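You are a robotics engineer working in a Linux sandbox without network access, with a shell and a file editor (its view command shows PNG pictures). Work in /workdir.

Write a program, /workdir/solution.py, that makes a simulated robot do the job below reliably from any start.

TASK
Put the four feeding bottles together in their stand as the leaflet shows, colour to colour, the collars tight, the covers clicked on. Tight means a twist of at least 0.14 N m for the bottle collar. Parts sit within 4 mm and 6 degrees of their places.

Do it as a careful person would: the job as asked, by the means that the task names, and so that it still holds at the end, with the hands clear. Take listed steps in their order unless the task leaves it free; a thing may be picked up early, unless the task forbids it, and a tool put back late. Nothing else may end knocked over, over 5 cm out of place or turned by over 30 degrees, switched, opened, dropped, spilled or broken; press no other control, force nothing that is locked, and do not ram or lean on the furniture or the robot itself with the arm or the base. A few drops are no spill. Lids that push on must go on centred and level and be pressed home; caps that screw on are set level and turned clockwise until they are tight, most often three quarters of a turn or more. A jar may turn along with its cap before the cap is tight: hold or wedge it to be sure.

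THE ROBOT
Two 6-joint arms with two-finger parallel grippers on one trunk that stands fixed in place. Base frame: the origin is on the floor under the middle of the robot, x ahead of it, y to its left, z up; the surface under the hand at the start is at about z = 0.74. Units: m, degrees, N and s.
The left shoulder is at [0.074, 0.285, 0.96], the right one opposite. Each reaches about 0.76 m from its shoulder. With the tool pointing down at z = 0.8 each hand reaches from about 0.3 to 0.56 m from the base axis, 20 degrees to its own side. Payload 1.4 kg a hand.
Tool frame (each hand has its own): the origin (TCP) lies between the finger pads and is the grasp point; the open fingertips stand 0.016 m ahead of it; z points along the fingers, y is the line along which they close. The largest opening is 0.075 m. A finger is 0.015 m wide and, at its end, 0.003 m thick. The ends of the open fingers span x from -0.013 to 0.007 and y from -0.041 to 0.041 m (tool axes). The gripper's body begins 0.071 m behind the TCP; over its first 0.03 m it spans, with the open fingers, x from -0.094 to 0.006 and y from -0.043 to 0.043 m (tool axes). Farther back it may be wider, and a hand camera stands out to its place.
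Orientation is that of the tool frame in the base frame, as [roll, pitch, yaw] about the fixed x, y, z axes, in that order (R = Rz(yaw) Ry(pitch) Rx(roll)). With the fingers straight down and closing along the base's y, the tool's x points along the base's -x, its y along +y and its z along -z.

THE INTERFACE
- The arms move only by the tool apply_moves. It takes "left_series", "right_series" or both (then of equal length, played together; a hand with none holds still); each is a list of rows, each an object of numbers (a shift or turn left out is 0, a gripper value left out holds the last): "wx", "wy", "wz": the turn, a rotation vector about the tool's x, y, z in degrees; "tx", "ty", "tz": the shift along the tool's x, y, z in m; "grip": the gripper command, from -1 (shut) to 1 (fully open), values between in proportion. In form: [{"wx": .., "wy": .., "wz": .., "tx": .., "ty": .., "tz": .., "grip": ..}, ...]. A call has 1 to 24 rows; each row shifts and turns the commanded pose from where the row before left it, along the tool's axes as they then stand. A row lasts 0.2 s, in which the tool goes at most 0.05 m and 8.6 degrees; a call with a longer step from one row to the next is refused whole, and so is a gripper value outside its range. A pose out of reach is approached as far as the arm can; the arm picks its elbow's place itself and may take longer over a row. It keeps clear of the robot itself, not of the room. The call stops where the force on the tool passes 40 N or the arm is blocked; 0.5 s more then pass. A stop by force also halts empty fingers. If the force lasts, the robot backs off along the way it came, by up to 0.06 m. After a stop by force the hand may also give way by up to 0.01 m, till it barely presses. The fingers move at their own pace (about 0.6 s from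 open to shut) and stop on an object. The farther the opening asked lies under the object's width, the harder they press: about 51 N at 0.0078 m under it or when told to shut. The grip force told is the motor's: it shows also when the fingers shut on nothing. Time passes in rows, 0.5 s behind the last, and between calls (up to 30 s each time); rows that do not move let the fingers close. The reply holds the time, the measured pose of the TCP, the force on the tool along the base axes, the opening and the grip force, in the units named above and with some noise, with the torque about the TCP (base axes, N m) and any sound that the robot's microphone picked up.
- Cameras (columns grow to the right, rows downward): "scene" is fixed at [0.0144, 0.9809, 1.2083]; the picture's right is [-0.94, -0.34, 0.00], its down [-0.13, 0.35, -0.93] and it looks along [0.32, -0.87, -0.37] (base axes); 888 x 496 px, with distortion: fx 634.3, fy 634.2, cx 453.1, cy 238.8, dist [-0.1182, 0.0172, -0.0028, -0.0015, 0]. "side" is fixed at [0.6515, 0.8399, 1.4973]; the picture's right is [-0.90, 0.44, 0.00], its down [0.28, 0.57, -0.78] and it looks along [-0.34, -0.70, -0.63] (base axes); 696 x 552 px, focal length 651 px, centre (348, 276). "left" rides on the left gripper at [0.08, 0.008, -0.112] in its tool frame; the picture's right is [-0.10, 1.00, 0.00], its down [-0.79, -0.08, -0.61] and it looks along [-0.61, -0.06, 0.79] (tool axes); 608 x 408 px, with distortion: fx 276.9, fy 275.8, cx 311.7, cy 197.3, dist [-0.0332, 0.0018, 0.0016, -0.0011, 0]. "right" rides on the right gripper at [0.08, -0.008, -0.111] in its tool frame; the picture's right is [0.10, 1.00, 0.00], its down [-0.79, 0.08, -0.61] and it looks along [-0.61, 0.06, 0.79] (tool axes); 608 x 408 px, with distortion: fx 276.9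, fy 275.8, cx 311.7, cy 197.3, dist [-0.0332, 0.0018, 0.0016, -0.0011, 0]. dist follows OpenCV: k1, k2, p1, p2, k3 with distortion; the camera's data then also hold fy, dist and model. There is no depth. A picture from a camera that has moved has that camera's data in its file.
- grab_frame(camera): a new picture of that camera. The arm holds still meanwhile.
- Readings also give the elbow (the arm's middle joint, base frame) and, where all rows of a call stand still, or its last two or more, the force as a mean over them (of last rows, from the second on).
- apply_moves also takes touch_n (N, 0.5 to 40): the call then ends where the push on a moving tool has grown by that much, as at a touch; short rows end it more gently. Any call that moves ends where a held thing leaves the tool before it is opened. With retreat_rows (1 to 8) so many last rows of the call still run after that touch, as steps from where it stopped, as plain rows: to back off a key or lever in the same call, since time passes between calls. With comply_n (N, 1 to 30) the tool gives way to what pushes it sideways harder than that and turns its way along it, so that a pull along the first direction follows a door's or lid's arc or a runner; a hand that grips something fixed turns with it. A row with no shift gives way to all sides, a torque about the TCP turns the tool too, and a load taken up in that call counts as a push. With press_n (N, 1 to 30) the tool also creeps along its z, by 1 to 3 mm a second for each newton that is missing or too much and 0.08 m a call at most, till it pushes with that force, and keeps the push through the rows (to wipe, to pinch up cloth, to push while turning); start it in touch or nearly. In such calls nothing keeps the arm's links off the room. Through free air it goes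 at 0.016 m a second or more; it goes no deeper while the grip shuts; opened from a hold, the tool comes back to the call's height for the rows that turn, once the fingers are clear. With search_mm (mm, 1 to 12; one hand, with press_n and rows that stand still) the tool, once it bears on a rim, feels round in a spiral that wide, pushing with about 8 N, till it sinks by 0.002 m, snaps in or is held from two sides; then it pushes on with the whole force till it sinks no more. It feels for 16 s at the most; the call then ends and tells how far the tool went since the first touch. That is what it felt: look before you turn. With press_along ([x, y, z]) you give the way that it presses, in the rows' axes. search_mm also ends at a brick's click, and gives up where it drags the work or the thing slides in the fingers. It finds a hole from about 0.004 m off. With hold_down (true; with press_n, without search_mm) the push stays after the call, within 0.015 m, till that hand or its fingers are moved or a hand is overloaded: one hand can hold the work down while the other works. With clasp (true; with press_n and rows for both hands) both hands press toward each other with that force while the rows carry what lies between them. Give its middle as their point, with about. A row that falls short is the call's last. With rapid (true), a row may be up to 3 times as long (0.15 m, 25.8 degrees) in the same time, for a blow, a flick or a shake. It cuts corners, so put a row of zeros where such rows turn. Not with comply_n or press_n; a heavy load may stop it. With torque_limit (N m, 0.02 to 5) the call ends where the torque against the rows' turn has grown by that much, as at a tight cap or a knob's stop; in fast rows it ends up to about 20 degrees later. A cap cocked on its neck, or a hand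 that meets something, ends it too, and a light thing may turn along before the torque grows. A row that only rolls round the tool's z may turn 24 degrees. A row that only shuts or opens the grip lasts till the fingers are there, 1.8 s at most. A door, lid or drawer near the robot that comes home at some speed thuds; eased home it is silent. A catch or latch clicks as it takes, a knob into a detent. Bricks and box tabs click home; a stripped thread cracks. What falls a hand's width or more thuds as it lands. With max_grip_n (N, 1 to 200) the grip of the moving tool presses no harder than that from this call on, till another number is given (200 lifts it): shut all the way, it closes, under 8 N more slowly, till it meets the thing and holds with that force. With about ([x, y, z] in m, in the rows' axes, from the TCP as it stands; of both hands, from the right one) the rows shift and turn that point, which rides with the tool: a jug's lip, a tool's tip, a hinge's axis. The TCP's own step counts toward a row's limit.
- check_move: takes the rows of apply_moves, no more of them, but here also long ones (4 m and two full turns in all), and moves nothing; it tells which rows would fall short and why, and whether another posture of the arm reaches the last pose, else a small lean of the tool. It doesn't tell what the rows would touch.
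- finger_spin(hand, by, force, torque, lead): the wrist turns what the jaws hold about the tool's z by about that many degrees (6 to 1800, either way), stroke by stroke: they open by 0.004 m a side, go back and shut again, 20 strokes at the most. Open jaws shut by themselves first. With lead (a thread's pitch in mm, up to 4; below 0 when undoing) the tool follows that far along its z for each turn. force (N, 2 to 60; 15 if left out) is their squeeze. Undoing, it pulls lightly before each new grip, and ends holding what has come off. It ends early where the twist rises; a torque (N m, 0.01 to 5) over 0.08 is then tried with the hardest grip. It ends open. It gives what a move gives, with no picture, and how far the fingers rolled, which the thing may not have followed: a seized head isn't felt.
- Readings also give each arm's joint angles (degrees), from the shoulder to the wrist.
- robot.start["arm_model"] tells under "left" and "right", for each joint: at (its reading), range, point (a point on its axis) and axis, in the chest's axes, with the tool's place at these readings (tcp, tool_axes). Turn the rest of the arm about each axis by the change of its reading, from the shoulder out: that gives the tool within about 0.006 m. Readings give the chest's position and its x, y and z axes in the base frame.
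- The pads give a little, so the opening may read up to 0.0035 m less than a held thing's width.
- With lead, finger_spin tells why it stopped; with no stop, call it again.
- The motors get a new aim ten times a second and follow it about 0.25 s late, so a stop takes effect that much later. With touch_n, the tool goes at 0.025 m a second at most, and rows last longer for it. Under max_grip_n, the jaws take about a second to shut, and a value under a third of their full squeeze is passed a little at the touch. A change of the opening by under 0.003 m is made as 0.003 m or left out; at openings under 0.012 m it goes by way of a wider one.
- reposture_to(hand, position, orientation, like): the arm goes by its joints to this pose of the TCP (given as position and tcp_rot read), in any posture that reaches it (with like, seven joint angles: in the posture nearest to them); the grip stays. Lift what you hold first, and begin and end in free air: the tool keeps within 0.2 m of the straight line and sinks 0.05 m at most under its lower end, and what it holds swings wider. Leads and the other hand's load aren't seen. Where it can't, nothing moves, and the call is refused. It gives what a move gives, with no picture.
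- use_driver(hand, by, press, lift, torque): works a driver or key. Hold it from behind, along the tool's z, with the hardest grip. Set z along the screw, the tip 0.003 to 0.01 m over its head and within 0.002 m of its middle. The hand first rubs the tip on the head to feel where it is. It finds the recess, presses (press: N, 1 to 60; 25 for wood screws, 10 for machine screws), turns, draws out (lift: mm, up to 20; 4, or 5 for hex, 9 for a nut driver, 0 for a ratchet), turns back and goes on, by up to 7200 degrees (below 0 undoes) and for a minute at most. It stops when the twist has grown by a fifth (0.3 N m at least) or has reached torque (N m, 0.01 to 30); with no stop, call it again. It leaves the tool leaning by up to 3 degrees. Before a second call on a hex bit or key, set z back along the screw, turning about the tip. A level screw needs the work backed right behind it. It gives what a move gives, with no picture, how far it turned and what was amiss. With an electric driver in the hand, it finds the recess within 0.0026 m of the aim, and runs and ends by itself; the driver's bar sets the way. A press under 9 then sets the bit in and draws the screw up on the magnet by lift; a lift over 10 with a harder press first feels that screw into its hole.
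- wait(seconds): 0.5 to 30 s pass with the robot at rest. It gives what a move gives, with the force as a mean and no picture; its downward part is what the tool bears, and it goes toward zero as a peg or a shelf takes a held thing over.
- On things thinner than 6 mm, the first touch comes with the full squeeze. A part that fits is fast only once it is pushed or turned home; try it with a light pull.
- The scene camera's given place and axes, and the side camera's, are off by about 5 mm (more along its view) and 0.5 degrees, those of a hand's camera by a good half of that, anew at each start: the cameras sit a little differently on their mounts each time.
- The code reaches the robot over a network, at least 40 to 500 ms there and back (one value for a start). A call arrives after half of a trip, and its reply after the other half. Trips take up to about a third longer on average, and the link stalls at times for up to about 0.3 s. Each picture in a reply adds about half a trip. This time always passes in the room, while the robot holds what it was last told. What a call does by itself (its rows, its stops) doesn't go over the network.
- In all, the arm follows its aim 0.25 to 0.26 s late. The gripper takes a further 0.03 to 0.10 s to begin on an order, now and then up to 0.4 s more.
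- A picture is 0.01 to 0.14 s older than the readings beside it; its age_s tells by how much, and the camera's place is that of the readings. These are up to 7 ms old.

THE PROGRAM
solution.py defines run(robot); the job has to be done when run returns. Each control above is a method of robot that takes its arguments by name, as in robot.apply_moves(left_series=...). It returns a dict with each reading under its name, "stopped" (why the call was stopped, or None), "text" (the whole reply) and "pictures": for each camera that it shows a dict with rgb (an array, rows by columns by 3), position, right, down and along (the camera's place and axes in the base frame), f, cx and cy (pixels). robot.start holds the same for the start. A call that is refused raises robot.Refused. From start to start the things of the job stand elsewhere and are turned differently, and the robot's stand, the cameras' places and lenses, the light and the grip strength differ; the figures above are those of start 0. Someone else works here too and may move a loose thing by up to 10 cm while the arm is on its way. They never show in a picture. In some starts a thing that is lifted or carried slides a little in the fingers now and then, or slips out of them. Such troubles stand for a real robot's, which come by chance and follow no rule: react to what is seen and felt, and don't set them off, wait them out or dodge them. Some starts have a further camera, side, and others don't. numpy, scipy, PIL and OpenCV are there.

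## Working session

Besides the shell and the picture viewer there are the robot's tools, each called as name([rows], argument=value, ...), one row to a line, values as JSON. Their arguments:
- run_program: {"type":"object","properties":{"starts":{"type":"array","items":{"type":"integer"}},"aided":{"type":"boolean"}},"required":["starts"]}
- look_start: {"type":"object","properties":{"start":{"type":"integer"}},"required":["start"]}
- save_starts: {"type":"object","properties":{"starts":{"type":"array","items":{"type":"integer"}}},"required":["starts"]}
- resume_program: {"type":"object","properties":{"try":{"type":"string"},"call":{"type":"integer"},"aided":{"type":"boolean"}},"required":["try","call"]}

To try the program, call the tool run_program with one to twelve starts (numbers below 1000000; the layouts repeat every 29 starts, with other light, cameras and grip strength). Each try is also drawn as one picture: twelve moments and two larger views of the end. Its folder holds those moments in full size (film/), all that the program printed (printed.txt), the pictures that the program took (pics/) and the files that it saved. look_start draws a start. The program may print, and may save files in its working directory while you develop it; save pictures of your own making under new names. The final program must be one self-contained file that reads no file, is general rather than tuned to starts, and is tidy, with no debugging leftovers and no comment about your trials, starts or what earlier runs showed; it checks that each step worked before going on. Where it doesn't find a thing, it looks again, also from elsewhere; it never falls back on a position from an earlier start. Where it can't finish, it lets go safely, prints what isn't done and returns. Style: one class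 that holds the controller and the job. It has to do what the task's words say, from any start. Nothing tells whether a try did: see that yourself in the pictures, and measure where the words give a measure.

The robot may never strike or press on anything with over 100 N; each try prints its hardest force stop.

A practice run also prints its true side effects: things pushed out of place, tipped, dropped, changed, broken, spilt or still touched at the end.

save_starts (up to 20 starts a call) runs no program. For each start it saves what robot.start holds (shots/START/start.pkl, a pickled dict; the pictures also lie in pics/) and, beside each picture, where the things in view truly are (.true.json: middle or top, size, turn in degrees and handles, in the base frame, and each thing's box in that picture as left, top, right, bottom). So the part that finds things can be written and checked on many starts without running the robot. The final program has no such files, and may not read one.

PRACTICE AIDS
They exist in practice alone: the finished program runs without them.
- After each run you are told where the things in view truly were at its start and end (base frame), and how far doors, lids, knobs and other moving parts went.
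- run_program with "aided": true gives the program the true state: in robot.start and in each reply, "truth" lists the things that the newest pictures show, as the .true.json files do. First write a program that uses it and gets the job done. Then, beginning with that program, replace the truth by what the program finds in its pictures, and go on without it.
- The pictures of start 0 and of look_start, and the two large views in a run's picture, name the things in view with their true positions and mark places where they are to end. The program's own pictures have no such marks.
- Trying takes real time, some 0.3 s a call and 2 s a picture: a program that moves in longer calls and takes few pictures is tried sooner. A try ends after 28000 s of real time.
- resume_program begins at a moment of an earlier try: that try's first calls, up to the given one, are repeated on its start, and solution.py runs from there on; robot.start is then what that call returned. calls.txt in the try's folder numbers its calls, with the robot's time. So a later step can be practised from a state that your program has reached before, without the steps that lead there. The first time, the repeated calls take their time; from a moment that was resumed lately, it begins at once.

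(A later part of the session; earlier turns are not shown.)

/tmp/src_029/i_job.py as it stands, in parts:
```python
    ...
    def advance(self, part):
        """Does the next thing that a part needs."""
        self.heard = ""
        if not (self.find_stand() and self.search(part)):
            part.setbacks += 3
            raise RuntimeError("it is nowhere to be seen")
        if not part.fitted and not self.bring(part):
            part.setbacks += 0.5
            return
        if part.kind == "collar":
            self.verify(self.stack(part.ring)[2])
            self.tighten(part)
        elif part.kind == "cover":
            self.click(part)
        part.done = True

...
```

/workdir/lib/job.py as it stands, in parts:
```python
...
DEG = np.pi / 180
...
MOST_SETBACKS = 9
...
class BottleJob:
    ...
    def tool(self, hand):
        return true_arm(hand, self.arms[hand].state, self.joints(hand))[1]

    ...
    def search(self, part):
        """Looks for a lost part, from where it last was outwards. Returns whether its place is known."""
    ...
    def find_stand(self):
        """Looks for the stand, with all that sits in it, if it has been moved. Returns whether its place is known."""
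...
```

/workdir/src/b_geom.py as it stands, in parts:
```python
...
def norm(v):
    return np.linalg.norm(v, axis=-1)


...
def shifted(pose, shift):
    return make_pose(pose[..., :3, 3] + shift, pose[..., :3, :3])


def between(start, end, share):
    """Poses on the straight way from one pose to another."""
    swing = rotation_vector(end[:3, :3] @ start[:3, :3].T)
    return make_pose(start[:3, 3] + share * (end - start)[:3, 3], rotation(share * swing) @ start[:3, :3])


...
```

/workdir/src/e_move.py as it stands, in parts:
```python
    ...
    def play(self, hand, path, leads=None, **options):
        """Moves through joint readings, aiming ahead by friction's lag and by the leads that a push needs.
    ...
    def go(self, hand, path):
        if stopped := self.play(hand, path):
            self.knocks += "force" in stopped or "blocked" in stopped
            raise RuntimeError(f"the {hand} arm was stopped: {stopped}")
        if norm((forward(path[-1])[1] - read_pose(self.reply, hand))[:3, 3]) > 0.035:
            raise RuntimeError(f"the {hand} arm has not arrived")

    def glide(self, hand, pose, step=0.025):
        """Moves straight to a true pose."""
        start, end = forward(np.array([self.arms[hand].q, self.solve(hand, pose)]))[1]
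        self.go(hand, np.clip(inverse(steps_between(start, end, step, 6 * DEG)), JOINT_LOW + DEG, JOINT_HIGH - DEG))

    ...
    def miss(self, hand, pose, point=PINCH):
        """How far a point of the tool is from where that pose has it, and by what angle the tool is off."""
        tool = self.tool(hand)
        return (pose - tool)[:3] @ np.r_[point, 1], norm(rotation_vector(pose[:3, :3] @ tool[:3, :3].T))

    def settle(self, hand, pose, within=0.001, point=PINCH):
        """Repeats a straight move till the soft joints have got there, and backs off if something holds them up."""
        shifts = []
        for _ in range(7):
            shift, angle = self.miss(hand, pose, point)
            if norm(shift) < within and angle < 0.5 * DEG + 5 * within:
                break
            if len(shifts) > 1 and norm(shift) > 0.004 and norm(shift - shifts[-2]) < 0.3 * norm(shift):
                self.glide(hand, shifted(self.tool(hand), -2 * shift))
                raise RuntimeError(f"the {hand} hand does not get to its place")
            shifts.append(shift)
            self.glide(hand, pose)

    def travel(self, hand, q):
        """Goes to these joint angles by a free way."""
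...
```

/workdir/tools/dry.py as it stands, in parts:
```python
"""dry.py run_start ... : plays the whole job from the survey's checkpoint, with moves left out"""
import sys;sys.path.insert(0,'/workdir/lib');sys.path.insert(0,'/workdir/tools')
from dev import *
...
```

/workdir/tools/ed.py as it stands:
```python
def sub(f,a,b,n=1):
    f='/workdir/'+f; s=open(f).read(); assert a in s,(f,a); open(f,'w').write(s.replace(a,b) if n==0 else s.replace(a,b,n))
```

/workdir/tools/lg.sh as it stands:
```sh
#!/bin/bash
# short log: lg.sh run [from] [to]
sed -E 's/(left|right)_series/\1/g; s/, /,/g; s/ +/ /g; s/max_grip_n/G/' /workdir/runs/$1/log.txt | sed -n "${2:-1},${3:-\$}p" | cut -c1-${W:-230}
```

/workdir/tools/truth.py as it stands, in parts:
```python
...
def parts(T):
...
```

```bash
cd /workdir; W=150 tools/lg.sh 029_start36 1028 1044; echo; W=150 tools/lg.sh 029_start66 806 821; echo; W=250 tools/lg.sh 029_start29 400 412
```

```text
 #817 1296.7 right=2 [0.4852,-0.612,0.7693] [-179.5,28.5,148.0] F[-2.6,1.2,1.2] T[0.01,0.01,0.04] g64.4/0
 #818 1297.6 right=1 [0.4874,-0.6132,0.7691] [-179.6,28.2,148.0] F[3.6,-2.0,-1.4] T[0.0,0.05,0.01] g64.4/0
 #819 1298.5 right=1 [0.4849,-0.6121,0.7657] [-179.6,27.9,147.5] F[1.4,-1.4,0.8] T[0.01,0.02,0.03] g64.4/0
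 #820 1299.5 right=1 [0.4855,-0.6121,0.7672] [-179.4,28.0,148.0] F[-0.7,0.7,-0.1] T[-0.03,-0.08,0.0] g64.4/0
 #821 1301.2 right=1 G=25 [0.4855,-0.6124,0.7677] [-179.7,27.9,147.9] F[-4.2,3.3,0.1] T[-0.07,0.01,-0.04] g46.9/22
 #822 1302.5 right=3 [0.4874,-0.6129,0.7994] [-179.6,28.0,147.9] F[0.1,0.9,-0.4] T[0.01,-0.01,0.01] g46.9/21
 look 169 #823 right colb97
 HOLD collar1b [ 6.28 -0.13 18.38] [-42.16 0.09 -90.68] m0.97 s0.76 g46.9 TILT 0/0 ERR teat [ 0.1 1.1 -1.5]
 #824 1307.5 right=19 [0.4757,0.0029,0.9501] [179.4,27.2,-142.4] F[-1.6,-1.4,-1.0] T[0.01,0.01,-0.02] g46.9/21
 look 170 #825 right rinp97 rinb88 botp89 botb88 venp40 teay100 teay81 teay82 colp98 colb93 coly94
 HOLD collar1b [ 6.32 -0.15 18.24] [-41.91 0.23 -90.79] m0.94 s0.77 g46.9 TILT 1/1 ERR teat [ 1. 0.4 -0.1]
 #826 1309.1 right=1 [0.4785,-0.0001,0.9475] [179.2,27.3,-143.1] F[-4.3,-2.2,-2.2] T[0.0,-0.02,-0.02] g46.9/21
 #827 1310.0 right=1 [0.4796,0.0017,0.9534] [179.2,27.9,-142.9] F[2.5,1.7,0.6] T[-0.02,-0.01,-0.02] g46.9/21
 #828 1311.0 right=1 [0.4784,0.0005,0.9471] [179.0,27.3,-143.1] F[-8.4,-4.7,-2.9] T[-0.02,-0.07,-0.02] g46.9/21
 #829 1312.0 right=1 [0.4765,-0.002,0.9371] [178.9,27.0,-143.0] F[4.3,3.0,0.4] T[-0.05,0.03,-0.04] g46.9/22
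TROUBLE collar1b RuntimeError('the right hand does not get to its place') ['bring','put','settle']
 #830 1313.2 wait seconds=0.5 [0.2192,0.5191,1.0195] [180.0,9.8,-125.0] F[0.2,1.3,-0.3] T[0.03,-0.02,0.0] g60.4/0 [0.4765,-0.002,0.9368] [178.9,27.0,-

 #633 973.5 right=1 G=40 [0.5272,-0.0086,0.8777] [179.6,38.5,-98.2] F[7.2,3.5,2.1] T[-0.11,0.08,-0.02] g46.5/36
 #634 975.4 right=6 [0.5264,-0.0099,0.8749] [179.2,37.7,-98.2] F[1.1,1.0,11.6] T[0.04,-0.16,-0.02] g46.5/37
 #635 979.5 right=15 torque_limit=0.25 [0.518,-0.0051,0.8763] [-174.2,37.5,167.0] F[-3.3,-2.2,11.3] T[-0.06,-0.13,0.03] g46.5/37
 #636 981.2 right=5 [0.5197,-0.0064,0.8789] [-174.5,38.5,167.2] F[0.4,1.2,0.3] T[-0.01,0.04,-0.01] g46.5/36
 #637 982.3 right=1 G=200 [0.5202,-0.0058,0.8779] [-174.7,38.7,167.1] F[1.2,1.4,-0.4] T[0.01,0.02,-0.02] g59.7/0
 #638 985.9 right=15 [0.5267,-0.0075,0.8769] [179.7,38.8,-97.8] F[-10.1,-3.2,-1.1] T[-0.01,-0.09,-0.09] g59.7/0
 look 141 #639 right venp0 teay88 teay72 teay70 teay42 colb96 coly83 colg75
 TRUTH stand [516. 44. 758.] yaw -91 tilt 0; bottle [520. -1. 810.] yaw 90 tilt 0;
 #640 987.7 right=1 [0.5285,-0.0106,0.8791] [179.8,38.8,-97.8] F[-3.5,-0.7,-0.9] T[0.0,-0.02,-0.01] g59.7/0
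 #641 988.6 right=1 [0.5256,-0.0099,0.8763] [179.3,38.5,-98.0] F[3.0,1.3,-0.5] T[-0.01,0.0,0.01] g59.7/0
 #642 989.6 right=1 [0.5289,-0.0097,0.8822] [179.6,39.1,-98.0] F[7.7,2.7,0.7] T[-0.09,0.01,-0.01] g59.7/0
 #643 990.7 right=1 [0.5254,-0.0094,0.8766] [179.4,38.5,-97.9] F[-9.2,-3.8,-0.1] T[-0.01,-0.02,0.0] g59.7/0
 #644 991.5 right=1 [0.5287,-0.0092,0.8817] [179.8,38.7,-97.8] F[-3.0,-0.7,-0.7] T[-0.01,-0.01,0.01] g59.7/0
 #645 992.4 right=1 [0.5318,-0.0092,0.8865] [179.7,38.6,-97.9] F[0.6,0.3,0.6] T[-0.02,0.01,-0.03] g59.7/0
TROUBLE collar2y RuntimeError('the right hand does not get to its place') ['tighten','tighten','screw','settle']
 #646 993.6 wait seconds=0.5 [0.2193,0.5188,1.0211] [-179.8,9.8,-125.0] F[0.2,-0.1,0.8] T[0.01,0.02,0.0] g63.9/0 [0.5316,-0.0087,0.8866] [179.7,38.6,-

STEP vent0p ring blue setbacks 0 t 438 cpu 83 [230.74 40.35 743.52] [-0.14 0.98 0.15]
 PLAN 5.3 vent0p right h90 z [-0.19 0.12 -0.97] lean 90 None cpu 0.8
 #320 439.4 right=1 G=200 [0.4784,0.1356,0.9286] [-169.5,82.2,-120.7] F[0.4,-0.2,-1.2] T[0.06,0.01,-0.03] g47.1/0
 #321 443.4 right=17 [0.2276,0.1156,0.8312] [169.3,8.5,-81.6] F[0.4,-0.4,-1.0] T[-0.02,-0.01,-0.01] g47.1/0
 look 79 #322 right venp94
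 #323 445.0 right=4 [0.2196,0.1205,0.7946] [169.4,7.9,-81.6] F[-2.5,-6.1,0.7] T[0.01,-0.01,0.05] g47.1/0
 look 80 #324 right venp93
 #325 446.4 right=3 [0.2143,0.1235,0.7715] [168.9,8.1,-81.6] F[-1.0,-0.7,1.3] T[0.01,-0.01,-0.01] g47.1/0
 #326 447.2 right=1 [0.2144,0.1238,0.7714] [169.0,8.1,-81.6] F[0.6,0.2,-0.3] T[0.01,-0.03,0.01] g47.1/0
 #327 448.0 right=1 [0.2144,0.1238,0.7713] [169.0,8.1,-81.6] F[-0.8,0.5,0.5] T[0.01,-0.01,-0.03] g47.1/0
 #328 448.8 right=1 [0.2143,0.1238,0.7713] [169.0,8.1,-81.6] F[-0.3,0.1,0.3] T[-0.02,-0.02,-0.03] g47.1/0 right hand out of reach,approached as far as the arm can: row 1 (row 1: the arm would meet the robot's body; short by 0.003 m and 0.0 degrees) r
TROUBLE vent0p RuntimeError('the right arm was stopped: it is out of reach') ['bring','pick','settle','glide','go','go']
 #329 449.9 wait seconds=0.5 [0.2186,0.5185,1.0203] [-179.9,9.8,-125.0] F[1.1,0.9,0.4] T[0.03,-0.03,-0.01] g47.1/0 [0.2143,0.1238,0.7713] [169.0,8.1,-81.6] F[0.3,0.2,0.6] T[0.0,0.03,0.0] g47.1/0
```

```bash
cd /workdir; head -c 1500 runs/029_start36/calls.txt; echo; sed -n 20,24p runs/029_start36/calls.txt | cut -c1-600
```

```text
1 3.1 s apply_moves
2 5.9 s apply_moves
3 6.1 s grab_frame
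4 8.9 s apply_moves
5 9.1 s grab_frame
6 11.9 s apply_moves
7 12.1 s grab_frame
8 14.7 s apply_moves
9 15.0 s grab_frame
10 18.7 s apply_moves
11 18.9 s grab_frame
12 21.0 s apply_moves
13 21.2 s grab_frame
14 23.8 s apply_moves
15 24.0 s grab_frame
16 26.0 s apply_moves
17 26.2 s grab_frame
18 29.3 s apply_moves
19 29.5 s grab_frame
20 31.5 s apply_moves
21 31.7 s grab_frame
22 33.9 s apply_moves
23 34.1 s grab_frame
24 39.5 s apply_moves
25 39.7 s grab_frame
26 45.3 s apply_moves
27 49.7 s apply_moves
28 49.9 s grab_frame
29 51.8 s apply_moves
30 52.0 s grab_frame
31 54.1 s apply_moves
32 54.3 s grab_frame
33 56.9 s apply_moves
34 57.1 s grab_frame
35 60.9 s apply_moves
36 61.1 s grab_frame
37 63.1 s apply_moves
38 63.4 s grab_frame
39 66.0 s apply_moves
40 66.2 s grab_frame
41 68.5 s apply_moves
42 68.7 s grab_frame
43 72.0 s apply_moves
44 72.2 s grab_frame
45 74.3 s apply_moves
46 74.5 s grab_frame
47 76.8 s apply_moves
48 77.0 s grab_frame
49 82.4 s apply_moves
50 82.6 s grab_frame
51 106.6 s apply_moves
52 107.7 s apply_moves
53 112.1 s apply_moves
54 112.3 s grab_frame
55 114.1 s apply_moves
56 115.0 s apply_moves
57 115.2 s grab_frame
58 116.5 s apply_moves
59 117.5 s apply_moves
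60 119.4 s apply_moves
61 120.8 s apply_moves
62 121.0 s grab_frame
63 125.5 s apply_moves
64 125.7 s grab_frame
65 126.9 s apply_moves
66 127.8 s apply_moves
67 129.0 s apply_moves
68 129.2 s grab_frame
69 130.5 s apply_moves
70 131
20 31.5 s apply_moves
21 31.7 s grab_frame
22 33.9 s apply_moves
23 34.1 s grab_frame
24 39.5 s apply_moves
```

```bash
cd /workdir; cat > /tmp/e2.py <<'EOF'
import sys;sys.path.insert(0,'/workdir/tools')
from ed import sub
sub('src/e_move.py','''        if stopped := self.play(hand, path):
            self.knocks''','''        if stopped := self.play(hand, path) or "leant" in self.reply["text"] and "it is blocked":
            self.knocks''')
sub('src/e_move.py','''        shifts = []
        for _ in range(7):
            shift, angle = self.miss(hand, pose, point)
            if norm(shift) < within and angle < 0.5 * DEG + 5 * within:
                break
            if len(shifts) > 1 and norm(shift) > 0.004 and norm(shift - shifts[-2]) < 0.3 * norm(shift):
                self.glide(hand, shifted(self.tool(hand), -2 * shift))
                raise RuntimeError(f"the {hand} hand does not get to its place")
            shifts.append(shift)
            self.glide(hand, pose)
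''','''        shifts = []
        for _ in range(7):
            shift, angle = self.miss(hand, pose, point)
            if norm(shift) < within and angle < 0.5 * DEG + 5 * within:
                break
            if norm(shift) * sum(shift @ old > 0.6 * old @ old for old in shifts[-2:]) > 0.009:
                self.glide(hand, shifted(self.tool(hand), -2 * shift))
                raise RuntimeError(f"the {hand} hand does not get to its place")
            swinging = len(shifts) > 1 and shift @ shifts[-1] < -0.5 * shifts[-1] @ shifts[-1]
            shifts.append(shift)
            self.glide(hand, between(self.tool(hand), pose, 0.5 if swinging else 1))
''')
sub('src/i_job.py','''        if not (self.find_stand() and self.search(part)):
            part.setbacks += 3
            raise RuntimeError("it is nowhere to be seen")
''','''        for other in self.parts[4:]:
            if other.setbacks < MOST_SETBACKS and not self.search(other):
                other.setbacks += 3
        if part.lost or not self.find_stand():
            raise RuntimeError("it, or the stand, is nowhere to be seen")
''')
EOF
python3 /tmp/e2.py; tools/build.sh; W=170 tools/lg.sh 029_start36 440 545 | grep -v "^ look"
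```

```text
 #349 557.0 left=2 [0.2196,0.5204,1.0198] [-180.0,10.1,-125.0] F[-1.0,0.7,-1.0] T[0.02,0.02,0.02] g46.9/0
 #350 558.1 right=1 G=200 [0.2155,-0.5194,1.0188] [-179.9,9.7,124.7] F[0.6,-0.2,0.6] T[0.03,0.03,0.0] g46.5/0
 #351 560.4 right=8 [0.3508,-0.4387,0.828] [-179.4,12.6,157.3] F[0.5,-0.4,-0.5] T[0.01,0.05,-0.03] g46.5/0
 #353 562.3 right=3 [0.3589,-0.438,0.7923] [-179.5,12.7,157.4] F[-2.0,0.2,-0.5] T[-0.01,-0.01,0.04] g46.5/0
 #355 563.8 right=2 [0.3632,-0.441,0.7686] [-179.2,12.7,157.4] F[-2.1,0.7,1.5] T[0.01,0.03,0.01] g46.5/0
 #356 564.8 right=1 [0.3634,-0.4413,0.766] [-179.2,12.7,157.8] F[-0.3,0.1,0.5] T[0.01,0.0,0.02] g46.5/0
 #357 567.1 right=1 G=6 [0.3634,-0.4414,0.766] [-179.0,12.7,157.9] F[0.0,0.5,1.1] T[0.02,-0.01,-0.04] g22.4/8
 #358 568.5 right=3 [0.3642,-0.4413,0.7969] [-179.1,12.9,157.9] F[1.0,0.5,-0.6] T[0.02,0.0,0.01] g21.8/6
 HOLD teat3y [ 5.55 -0.11 21.85] [-17.74 -0.49 -98.41] m0.93 s0.67 g21.8 TILT 0/0 ERR vent [ 1.4 -0.5 -0.3]
 #360 572.4 right=13 [0.4851,-0.178,0.9377] [179.4,13.2,-172.4] F[-4.7,-0.9,-2.5] T[-0.02,-0.03,-0.03] g21.8/6
 HOLD teat3y [ 6.34 -0.2 20.86] [-17.39 -0.05 -98.48] m0.95 s0.67 g21.8 TILT 0/0 ERR vent [ 2.6 -1.2 -1.5]
 #362 574.0 right=1 [0.4852,-0.1802,0.9314] [179.5,12.7,-172.5] F[-7.2,-1.9,-1.7] T[-0.01,-0.04,-0.04] g21.8/6
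 #363 575.1 right=2 [0.486,-0.181,0.914] [179.5,12.7,-172.5] F[0.0,-0.3,0.8] T[-0.03,0.02,-0.03] g21.8/6
 HOLD teat3y [ 6.59 -0.29 20.46] [-17.26 0.1 -98.5 ] m0.92 s0.68 g21.8 TILT 0/0 ERR vent [ 2.2 -0.2 -2.3]
 #365 576.8 right=1 [0.4856,-0.1814,0.9107] [179.6,12.5,-172.5] F[-6.2,-2.5,-2.2] T[0.0,-0.02,-0.01] g21.8/6
 #366 577.7 right=1 [0.4866,-0.1825,0.9124] [179.2,12.7,-172.6] F[-2.1,-1.2,-0.9] T[-0.03,-0.06,-0.01] g21.8/6
 #367 578.6 right=1 [0.4864,-0.1814,0.9131] [179.3,12.7,-172.6] F[-1.4,-0.3,-0.4] T[0.0,-0.02,-0.05] g21.8/6
 #368 579.6 right=1 [0.486,-0.1812,0.9059] [179.4,12.6,-172.5] F[-0.2,-0.2,0.9] T[-0.01,0.06,-0.02] g21.8/6
 #369 580.5 right=1 [0.4866,-0.1806,0.9051] [179.4,12.7,-172.5] F[2.4,0.6,3.1] T[0.01,0.07,-0.01] g21.8/5
 DOWN teat3y 7.6 [-0.4 -0.43 -7.6 ]
 #370 581.6 right=1 G=6 [0.4856,-0.1809,0.9028] [179.2,12.7,-172.5] F[-0.5,-0.7,1.6] T[-0.01,0.03,0.01] g27.7/0
 #371 582.5 right=1 [0.4863,-0.1807,0.8993] [179.2,12.7,-172.5] F[1.9,0.5,2.3] T[0.0,0.09,0.0] g27.7/0
 LETGO teat3y [0.09 0.39 1.8 ] [ 0.19 -0.53 100. ]
 #372 583.7 right=1 G=200 [0.4859,-0.1808,0.8973] [179.5,12.4,-172.4] F[-1.0,-0.9,0.7] T[-0.01,0.05,0.02] g45.9/0
 #373 585.0 right=3 [0.4852,-0.1805,0.9439] [179.6,12.7,-172.3] F[-2.4,-1.0,-2.8] T[-0.02,-0.06,0.02] g45.9/0
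 #375 587.8 right=6 [0.4835,-0.1641,0.9759] [176.8,22.0,146.2] F[-1.6,-1.3,-1.3] T[0.04,0.02,0.03] g45.9/0
 #377 592.3 right=15 [0.4697,-0.257,0.9194] [-179.8,-54.6,73.1] F[0.5,0.4,0.0] T[-0.02,0.01,-0.02] g45.9/0
 #379 598.2 right=22 [0.4553,-0.2,0.9723] [-179.5,42.3,-137.0] F[0.9,-0.7,-0.3] T[0.06,0.09,0.0] g45.9/0
 VERIFY teat3y [0.58 0.94 3.7 ] [13.28 7.8 98.81] m0.90 s1.00 f0.00 TILT 11/9 ER
TROUBLE teat3y RuntimeError('the teat does not sit in its place') ['bring','verify','verify']
 #381 600.1 wait seconds=0.5 [0.2198,0.5207,1.0206] [-180.0,10.2,-125.0] F[0.9,-0.9,-0.4] T[-0.02,-0.01,0.01] g46.9/0 [0.4552,-0.2001,0.9721] [-179.6,42.3,-137.1] F[1.2,-
 #382 601.3 wait seconds=0.5 [0.2198,0.5207,1.0206] [-180.0,10.2,-125.0] F[-0.2,0.1,0.2] T[0.05,-0.01,-0.01] g46.9/0 [0.4552,-0.2001,0.9721] [-179.6,42.3,-137.1] F[1.1,0.
CHECKPOINT 382 382
STEP teat3y ring green setbacks 1 t 601 cpu 115 [ 474.93 -184.11 878.06] [0.13 0.08 0.99]
 PLAN 2.5 teat3y right h15 z [ 0.27 0.07 -0.96] lean 25 None cpu 1.0
 #383 604.4 right=1 G=200 [0.4552,-0.2001,0.9721] [-179.6,42.3,-137.1] F[0.2,-0.3,-0.2] T[0.02,0.04,-0.04] g45.9/0
 #384 606.1 right=5 [0.4675,-0.1824,0.9692] [-178.5,19.5,-162.6] F[-6.1,-2.3,-3.0] T[0.01,0.03,0.05] g45.9/0
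 #386 608.3 right=4 [0.4749,-0.1803,0.9328] [-177.9,18.1,-162.4] F[-6.8,-1.9,-1.0] T[0.06,-0.03,-0.02] g45.9/0
 #388 610.5 right=3 [0.4817,-0.1766,0.9088] [-177.7,18.3,-162.0] F[3.7,1.6,1.0] T[0.04,0.11,0.0] g45.9/0
 #389 611.5 right=1 [0.4829,-0.1772,0.9065] [-177.8,18.6,-162.2] F[-0.8,-1.6,0.4] T[-0.02,0.01,0.02] g45.9/0
 #390 614.4 right=1 G=6 [0.4836,-0.1771,0.9055] [-177.7,18.6,-162.1] F[1.2,0.3,-0.8] T[-0.02,0.02,0.0] g22.8/30
 #391 615.7 right=3 [0.4843,-0.1776,0.9418] [-177.9,18.7,-162.2] F[-4.2,-0.5,-1.4] T[0.01,-0.07,-0.02] g25.7/9
 HOLD teat3y [ 8.04 1.16 22.35] [-44.38 -1.38 -89.6 ] m0.53 s0.79 g25.7 TILT 11/11 ERR vent [ 3. -0.6 -0.9]
 #393 617.6 right=2 [0.4811,-0.1834,0.9393] [179.6,29.2,-173.0] F[5.5,1.7,1.9] T[0.01,0.08,0.04] g25.7/9
 HOLD teat3y [ 8.01 1.18 22.29] [-44.39 -1.38 -89.6 ] m0.44 s0.82 g25.7 TILT 2/0 ERR vent [ 2.9 -0.8 -1.4]
 #395 619.6 right=2 [0.4819,-0.1825,0.9208] [179.7,29.0,-173.5] F[-0.6,-0.7,-0.2] T[0.01,0.0,0.03] g25.7/9
 HOLD teat3y [ 8.01 1.17 22.31] [-44.39 -1.38 -89.6 ] m0.40 s0.78 g25.7 TILT 2/0 ERR vent [ 2.6 -1.5 -0.4]
 #397 621.2 right=1 [0.4816,-0.1826,0.9192] [179.6,29.0,-173.2] F[-0.2,0.2,0.4] T[-0.04,0.02,-0.1] g25.7/9
 #398 622.2 right=1 [0.4804,-0.1824,0.9174] [179.7,28.9,-173.2] F[1.3,-0.4,-0.1] T[0.0,0.0,0.02] g25.7/9
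 #399 623.1 right=1 [0.4805,-0.1824,0.912] [179.6,29.2,-173.2] F[0.8,0.2,0.6] T[-0.03,0.04,0.0] g25.7/10
 #400 624.3 right=1 [0.4821,-0.1818,0.9098] [179.2,29.7,-173.0] F[0.9,-0.2,2.0] T[0.02,0.06,-0.02] g25.7/9
 #401 625.2 right=1 [0.4827,-0.1805,0.91] [179.2,30.0,-173.0] F[4.2,1.0,5.2] T[0.03,0.13,0.06] g25.7/9
 DOWN teat3y 6.6 [-2.43 -1.88 -6.63]
 #402 626.3 right=1 G=6 [0.4796,-0.1823,0.9015] [179.4,28.9,-173.0] F[-4.6,-1.3,-1.8] T[0.04,-0.07,0.0] g31.7/0
 #403 627.3 right=1 [0.481,-0.1826,0.901] [179.3,29.1,-173.1] F[0.0,0.1,2.1] T[-0.04,0.0,-0.03] g31.7/0
 LETGO teat3y [ 0.38 -0.29 -2.17] [ 0.32 -0.3 100. ]
 #404 628.4 right=1 G=200 [0.48,-0.1821,0.899] [179.5,28.8,-173.0] F[-1.2,-0.3,0.1] T[0.01,-0.03,0.0] g45.9/0
 #405 629.7 right=3 [0.4805,-0.1826,0.9458] [179.4,28.9,-173.0] F[-1.5,-0.6,-1.2] T[-0.01,-0.02,0.0] g45.9/0
 #407 632.4 right=6 [0.4713,-0.1667,0.9729] [176.1,31.9,145.5] F[3.8,0.8,2.0] T[0.04,0.1,0.05] g45.9/0
 #409 636.0 right=11 [0.4559,-0.2058,0.971] [-179.5,42.5,-137.1] F[5.7,-0.1,2.1] T[0.03,0.07,-0.04] g45.9/0
 #411 638.5 right=5 [0.4761,-0.195,0.9757] [-178.0,20.9,-106.9] F[-7.2,-1.2,-2.5] T[0.06,-0.04,-0.07] g45.9/0
 VERIFY teat3y [ 2.92 -4.79 6.48] [18.86 -9.83 97.71] m0.68 s0.69 f0.00 TILT 12/12 E
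TROUBLE teat3y RuntimeError('the teat does not sit in its place') ['bring','verify','verify']
 #413 640.5 wait seconds=0.5 [0.2198,0.5207,1.021] [180.0,10.3,-125.0] F[-0.6,-0.9,0.3] T[0.02,-0.03,0.0] g46.9/0 [0.4762,-0.1953,0.9759] [-178.0,20.9,-106.9] F[-2.1,-1.0
 #414 641.7 wait seconds=0.5 [0.2198,0.5207,1.021] [180.0,10.3,-125.0] F[0.4,0.8,0.1] T[0.01,0.02,0.01] g46.9/0 [0.4763,-0.1953,0.9759] [-178.0,20.9,-106.9] F[-2.5,-1.2,-
CHECKPOINT 414 414
STEP teat3y ring green setbacks 2 t 642 cpu 121 [ 476.94 -189.98 880.91] [ 0.19 -0.1 0.98]
 PLAN 2.6 teat3y right h15 z [ 0.41 0.09 -0.91] lean 35 None cpu 1.0
 #415 644.7 right=1 G=200 [0.4763,-0.1953,0.9759] [-177.9,20.9,-106.9] F[-2.1,-0.2,-0.1] T[0.04,-0.02,-0.03] g45.9/0
 #416 647.6 right=11 [0.4606,-0.1946,0.9687] [171.7,26.6,173.7] F[4.6,0.4,1.6] T[-0.02,0.05,-0.01] g45.9/0
TROUBLE teat3y RuntimeError('it is not where it was') ['bring','pick']
 #418 653.8 wait seconds=0.5 [0.2198,0.5207,1.021] [180.0,10.3,-125.0] F[0.1,0.3,0.7] T[-0.01,-0.04,0.0] g46.9/0 [0.4602,-0.1936,0.9685] [171.8,26.5,173.9] F[1.6,0.9,-0.1
 #419 655.0 wait seconds=0.5 [0.2198,0.5207,1.021] [180.0,10.3,-125.0] F[-0.2,-0.1,-0.8] T[0.03,0.04,0.04] g46.9/0 [0.4602,-0.1936,0.9685] [171.8,26.5,173.9] F[1.1,0.4,-0
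CHECKPOINT 419 419
STEP teat1y ring blue setbacks 0 t 655 cpu 128 [ 278.26 -142.43 740.27] [0. 0. 1.]
 PLAN 2.5 teat1y left h15 z [ 0.14 -0.4 -0.91] lean 25 None cpu 1.7
 #420 661.0 right=12 [0.2215,-0.5181,1.0212] [179.8,9.8,124.9] F[0.4,-0.3,0.6] T[-0.01,0.01,-0.04] g45.9/0
 #421 662.0 left=1 G=200 [0.2199,0.5207,1.0212] [180.0,10.3,-125.0] F[-0.3,-0.3,-0.1] T[-0.02,0.01,-0.02] g46.9/0
 #422 667.3 left=23 [0.2697,-0.1275,0.8334] [-178.6,28.1,110.8] F[-2.1,1.6,0.6] T[0.04,0.04,0.02] g46.9/0
 #424 670.4 left=4 [0.2777,-0.1414,0.7988] [-178.8,28.1,111.0] F[-2.4,2.3,1.0] T[0.02,0.03,-0.03] g46.9/0
 #425 671.3 left=1 [0.2776,-0.1415,0.7963] [-179.1,28.2,111.3] F[-0.8,1.3,0.6] T[-0.01,0.0,-0.02] g46.9/0
 #427 673.1 left=2 [0.2802,-0.152,0.7765] [-178.9,28.4,110.9] F[-3.2,6.2,2.1] T[0.05,-0.01,0.0] g46.9/0
 #428 674.0 left=1 [0.2797,-0.1519,0.7732] [-178.7,27.9,110.9] F[-0.9,1.9,-0.2] T[-0.04,0.02,0.0] g46.9/0
 #429 676.4 left=1 G=6 [0.2798,-0.1535,0.774] [-178.7,28.0,111.1] F[4.1,-5.9,-0.7] T[0.02,0.06,0.02] g23.1/3
 #430 678.3 left=3 [0.2811,-0.1534,0.8045] [-178.6,27.9,111.2] F[-0.1,-0.5,-0.6] T[0.04,0.01,0.0] g20.8/8
```

```bash
cd /workdir; cat > /tmp/teat.py <<'EOF'
import re,glob,sys
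for f in sorted(glob.glob('/workdir/runs/02[89]_*/log.txt')):
    L=open(f).read().split('\n');hold=down=let=None;gaps=[]
    for i,l in enumerate(L):
        if l.startswith(' HOLD teat'): hold=l
        if l.startswith(' DOWN teat'): down=l;g=[re.search(r' g([\d.]+)/',x)[1] for x in L[i-1:i+3:2]];F=re.search(r'F\[(.*?)\]',L[i+2])
        if l.startswith(' LETGO teat'): let=l
        if l.startswith(' VERIFY teat') and let:
            nums=lambda s:[float(x) for x in re.findall(r'-?\d+\.?\d*(?:e-?\d+)?',s)]
            v=re.findall(r'\[(.*?)\]',l);t=re.search(r'TILT (\d+)',l)
            e=re.search(r'ERR \w+ \[(.*?)\]',hold);ha=nums(re.findall(r'\[(.*?)\]',hold)[1]);hf=nums(re.findall(r'\[(.*?)\]',hold)[0])
            print(f[14:25],'lean %3.0f fz %.0f'%(-ha[0]*.573,hf[2]),'err',nums(e[1])[:2] if e else '', 'down',nums(down)[1:4],g,'let',nums(re.findall(r'\[(.*?)\]',let)[0]),'F',F and F[1].split(',')[2],'-> z %.1f tilt'%nums(v[0])[2],t and t[1],'BAD' if 'TROUBLE' in L[i+1] else '');let=None
EOF
python3 /tmp/teat.py | sed 's/, /,/g'
```

```text
Traceback (most recent call last):
  File "/tmp/teat.py", line 12, in <module>
    print(f[14:25],'lean %3.0f fz %.0f'%(-ha[0]*.573,hf[2]),'err',nums(e[1])[:2] if e else '', 'down',nums(down)[1:4],g,'let',nums(re.findall(r'\[(.*?)\]',let)[0]),'F',F and F[1].split(',')[2],'-> z %.1f tilt'%nums(v[0])[2],t and t[1],'BAD' if 'TROUBLE' in L[i+1] else '');let=None
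                                                                                                      ~~~~^^^^^^
  File "/tmp/teat.py", line 9, in <lambda>
    nums=lambda s:[float(x) for x in re.findall(r'-?\d+\.?\d*(?:e-?\d+)?',s)]
                                     ~~~~~~~~~~^^^^^^^^^^^^^^^^^^^^^^^^^^^^^
TypeError: expected string or bytes-like object, got 'NoneType'
```

```bash
cd /workdir; sed -i "s/if l.startswith(' VERIFY teat') and let:/if l.startswith(' VERIFY teat') and let and down and hold:/" /tmp/teat.py; python3 /tmp/teat.py | sed "s/, /,/g; s/'//g"
```

```text
029_start29 lean  13 fz 25 err [1.4,-2.0] down [4.1,0.2,0.12] [20.8,27.6] let [-0.22,0.81,-2.08] F  1.0 -> z 0.9 tilt 0 
029_start29 lean  19 fz 20 err [2.3,0.7] down [4.0,-0.46,-0.45] [20.5,27.3] let [-1.6,-1.22,-1.46] F  2.2 -> z 0.8 tilt 0 
029_start29 lean  23 fz 24 err [1.2,-0.7] down [3.8,-1.76,0.76] [20.5,26.7] let [1.44,-0.33,0.87] F  0.6 -> z 0.8 tilt 0 
029_start29 lean  44 fz 18 err [0.4,-0.3] down [3.4,-1.4,0.86] [20.5,26.7] let [2.07,-1.85,2.94] F  0.3 -> z 0.1 tilt 0 
029_start32 lean  16 fz 20 err [1.4,-2.1] down [3.2,-0.39,-0.46] [22.0,29.0] let [-0.47,0.35,-0.48] F  1.3 -> z 0.9 tilt 0 
029_start32 lean  14 fz 21 err [1.3,0.5] down [5.8,-0.61,-0.55] [20.2,27.1] let [0.82,0.24,3.02] F  2.5 -> z 0.5 tilt 0 
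029_start32 lean  34 fz 22 err [2.6,1.3] down [6.6,-4.9,-3.19] [20.6,26.6] let [3.28,1.83,0.72] F  1.7 -> z 4.0 tilt 14 BAD
029_start32 lean  25 fz 23 err [3.1,1.2] down [4.8,-2.84,-1.32] [20.0,26.2] let [0.94,0.1,-0.8] F  1.2 -> z 0.9 tilt 0 
029_start32 lean  14 fz 22 err [-1.6,-1.5] down [1.3,-0.3,0.52] [25.8,32.0] let [0.12,-0.7,-1.55] F  1.8 -> z 0.9 tilt 0 
029_start34 lean  39 fz 21 err [-0.2,-0.3] down [2.5,-2.65,2.24] [20.4,27.4] let [0.71,-0.69,-2.41] F  1.7 -> z 0.5 tilt 0 
029_start34 lean  21 fz 21 err [2.8,-1.4] down [5.4,-0.64,-1.78] [20.4,26.6] let [-0.07,0.56,-0.53] F  1.3 -> z 1.1 tilt 0 
029_start34 lean  18 fz 25 err [2.1,0.5] down [3.8,-3.48,-1.42] [21.8,27.8] let [0.15,0.03,-4.0] F  1.8 -> z 0.9 tilt 0 
029_start34 lean  26 fz 22 err [0.3,-0.1] down [2.0,-1.3,1.14] [21.8,28.9] let [0.9,-1.31,-1.27] F  1.2 -> z 1.2 tilt 0 
029_start36 lean  10 fz 20 err [2.2,-0.2] down [7.6,-0.4,-0.43] [21.8,27.7] let [0.09,0.39,1.8] F  2.3 -> z 3.7 tilt 11 BAD
029_start36 lean  25 fz 22 err [2.6,-1.5] down [6.6,-2.43,-1.88] [25.7,31.7] let [0.38,-0.29,-2.17] F  2.1 -> z 6.5 tilt 12 BAD
029_start36 lean  25 fz 22 err [0.4,0.7] down [5.0,-3.01,2.47] [20.8,26.7] let [-0.73,-0.06,-1.74] F  0.8 -> z 0.2 tilt 0 
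029_start36 lean  21 fz 22 err [0.7,0.4] down [2.2,-2.26,1.12] [22.1,29.0] let [1.36,-0.16,-1.99] F  1.1 -> z 0.9 tilt 0 
029_start36 lean  38 fz 19 err [1.1,-0.9] down [4.2,-3.07,4.03] [20.5,26.4] let [0.84,-1.14,-0.95] F  0.5 -> z 0.1 tilt 0 
029_start36 lean  40 fz 19 err [0.7,0.5] down [3.3,-2.39,-1.38] [20.5,27.4] let [0.39,0.22,-2.53] F  0.5 -> z 0.8 tilt 0 
029_start38 lean  11 fz 20 err [0.5,0.9] down [3.2,-0.94,-0.64] [23.1,29.2] let [0.46,0.59,-1.76] F  0.9 -> z 1.5 tilt 4 
029_start38 lean  21 fz 21 err [-0.7,-0.7] down [4.0,-2.13,1.47] [21.1,28.1] let [1.8,-1.06,-0.5] F  2.4 -> z 0.5 tilt 0 
029_start38 lean  30 fz 27 err [-1.7,-1.3] down [4.3,-2.37,2.35] [21.3,28.2] let [0.77,0.34,-2.12] F  1.0 -> z 0.6 tilt 0 
029_start38 lean  34 fz 20 err [1.0,-0.2] down [3.1,-2.36,-2.24] [20.9,26.9] let [0.76,-0.17,-2.78] F  -0.2 -> z 0.5 tilt 0 
029_start54 lean  16 fz 22 err [1.0,-0.6] down [6.6,-1.82,0.68] [20.7,26.9] let [0.91,0.29,-1.37] F  0.6 -> z 0.5 tilt 0 
029_start54 lean  15 fz 21 err [1.0,0.8] down [4.0,-1.35,-0.56] [21.4,27.5] let [0.3,-0.21,1.22] F  4.0 -> z 0.6 tilt 0 
029_start54 lean  -1 fz 19 err [2.6,-2.9] down [6.1,0.19,-1.17] [21.4,28.6] let [0.21,1.56,0.81] F  2.6 -> z 0.2 tilt 0 
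029_start54 lean  15 fz 19 err [1.8,-0.3] down [3.8,-1.54,-0.02] [20.4,27.5] let [0.65,0.36,0.75] F  0.8 -> z 0.5 tilt 0 
029_start60 lean  12 fz 21 err [1.5,-0.9] down [5.0,-0.07,-0.58] [20.4,27.3] let [-0.78,0.21,-0.93] F  2.2 -> z 0.6 tilt 0 
029_start60 lean  21 fz 19 err [1.0,-0.3] down [3.8,-0.22,-0.15] [20.8,27.7] let [0.73,-0.27,-0.57] F  1.3 -> z 1.0 tilt 0 
029_start60 lean  36 fz 21 err [0.6,0.2] down [2.7,-2.32,-2.46] [20.2,27.3] let [1.08,0.28,-1.75] F  0.0 -> z 0.5 tilt 0 
029_start60 lean  45 fz 18 err [2.8,1.1] down [4.0,-1.26,-2.48] [19.9,26.0] let [1.8,3.07,3.41] F  0.8 -> z 0.3 tilt 0 
029_start64 lean  28 fz 24 err [0.7,-0.2] down [3.8,-3.16,0.86] [20.2,27.1] let [1.46,-0.88,1.22] F  1.2 -> z 0.6 tilt 0 
029_start64 lean  46 fz 17 err [1.6,-1.7] down [4.0,-1.54,1.24] [21.4,27.5] let [-0.07,-1.01,-1.59] F  2.0 -> z 0.1 tilt 0 
029_start64 lean  36 fz 18 err [0.5,1.0] down [5.0,-3.26,-1.43] [21.6,27.7] let [1.8,1.03,1.29] F  0.2 -> z 5.1 tilt 15 BAD
029_start64 lean  47 fz 16 err [-0.2,0.8] down [3.0,-1.32,-0.66] [20.8,27.7] let [0.98,0.54,-0.91] F  1.2 -> z -0.4 tilt 0 
029_start64 lean  43 fz 20 err [1.8,-0.1] down [3.6,-2.09,0.82] [21.2,28.1] let [-0.44,-0.03,-2.3] F  0.2 -> z 0.1 tilt 0 
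029_start66 lean  23 fz 23 err [1.6,1.5] down [3.5,-2.29,0.21] [21.0,27.9] let [0.31,-0.82,-0.81] F  0.5 -> z 0.6 tilt 0 
029_start66 lean  25 fz 21 err [0.7,0.6] down [3.6,-1.89,0.51] [20.4,27.3] let [-0.54,0.18,-1.98] F  -0.4 -> z 0.9 tilt 0 
029_start66 lean  33 fz 20 err [0.6,-0.6] down [3.6,-3.13,1.95] [20.7,27.6] let [0.26,-0.95,-2.33] F  1.5 -> z 0.4 tilt 0 
029_start66 lean  30 fz 20 err [1.1,-0.7] down [4.1,-2.62,2.36] [20.7,27.6] let [1.34,-0.51,-1.27] F  1.1 -> z 0.8 tilt 0 
029_start69 lean  16 fz 21 err [0.2,1.7] down [5.4,-1.39,-1.27] [20.5,26.6] let [2.46,0.97,0.36] F  1.6 -> z 4.9 tilt 11 BAD
029_start69 lean  27 fz 23 err [0.9,1.6] down [3.6,-0.99,-0.16] [21.4,28.5] let [0.03,-0.09,-1.69] F  1.4 -> z 1.9 tilt 4 
029_start69 lean  17 fz 21 err [0.5,1.1] down [2.7,-1.68,0.4] [21.8,28.8] let [0.46,0.14,-3.62] F  1.1 -> z 0.9 tilt 0 
029_start69 lean  35 fz 21 err [-0.7,-1.3] down [2.8,-0.92,1.13] [21.8,28.8] let [1.13,-0.4,-1.6] F  0.7 -> z 0.7 tilt 0 
029_start69 lean  20 fz 23 err [1.9,-0.2] down [3.5,-2.24,1.39] [21.4,28.5] let [0.57,-1.09,-1.61] F  1.6 -> z 1.1 tilt 0 
029_start70 lean  31 fz 20 err [1.1,0.6] down [2.0,-2.57,-0.28] [22.0,28.1] let [0.84,1.75,-1.37] F  0.9 -> z 0.2 tilt 0 
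029_start70 lean  34 fz 19 err [-0.3,0.6] down [2.9,-1.73,-0.93] [21.7,28.5] let [1.31,1.17,-1.74] F  0.6 -> z 0.2 tilt 0 
029_start70 lean  26 fz 20 err [1.4,-0.5] down [3.3,-2.88,0.83] [22.0,28.1] let [2.44,-1.0,-0.87] F  0.7 -> z 0.3 tilt 0 
029_start70 lean  29 fz 19 err [1.4,3.7] down [3.6,-2.72,1.9] [20.5,27.4] let [3.21,-1.99,0.07] F  1.8 -> z 0.3 tilt 0 
029_start84 lean  20 fz 21 err [2.0,0.8] down [4.0,0.1,0.17] [20.2,26.2] let [1.44,0.87,2.55] F  1.6 -> z 0.8 tilt 0 
029_start84 lean  -1 fz 20 err [1.6,1.9] down [5.0,0.01,0.51] [20.9,27.1] let [0.08,-0.81,-0.68] F  0.9 -> z 0.8 tilt 0 
029_start84 lean  27 fz 21 err [0.8,-0.2] down [2.4,-2.15,0.68] [22.7,29.5] let [1.62,-0.04,-1.44] F  1.1 -> z 1.6 tilt 4 
029_start84 lean  36 fz 19 err [0.4,-1.6] down [2.7,-1.96,0.65] [21.6,28.6] let [0.87,0.55,-0.56] F  0.8 -> z 0.5 tilt 0 
```

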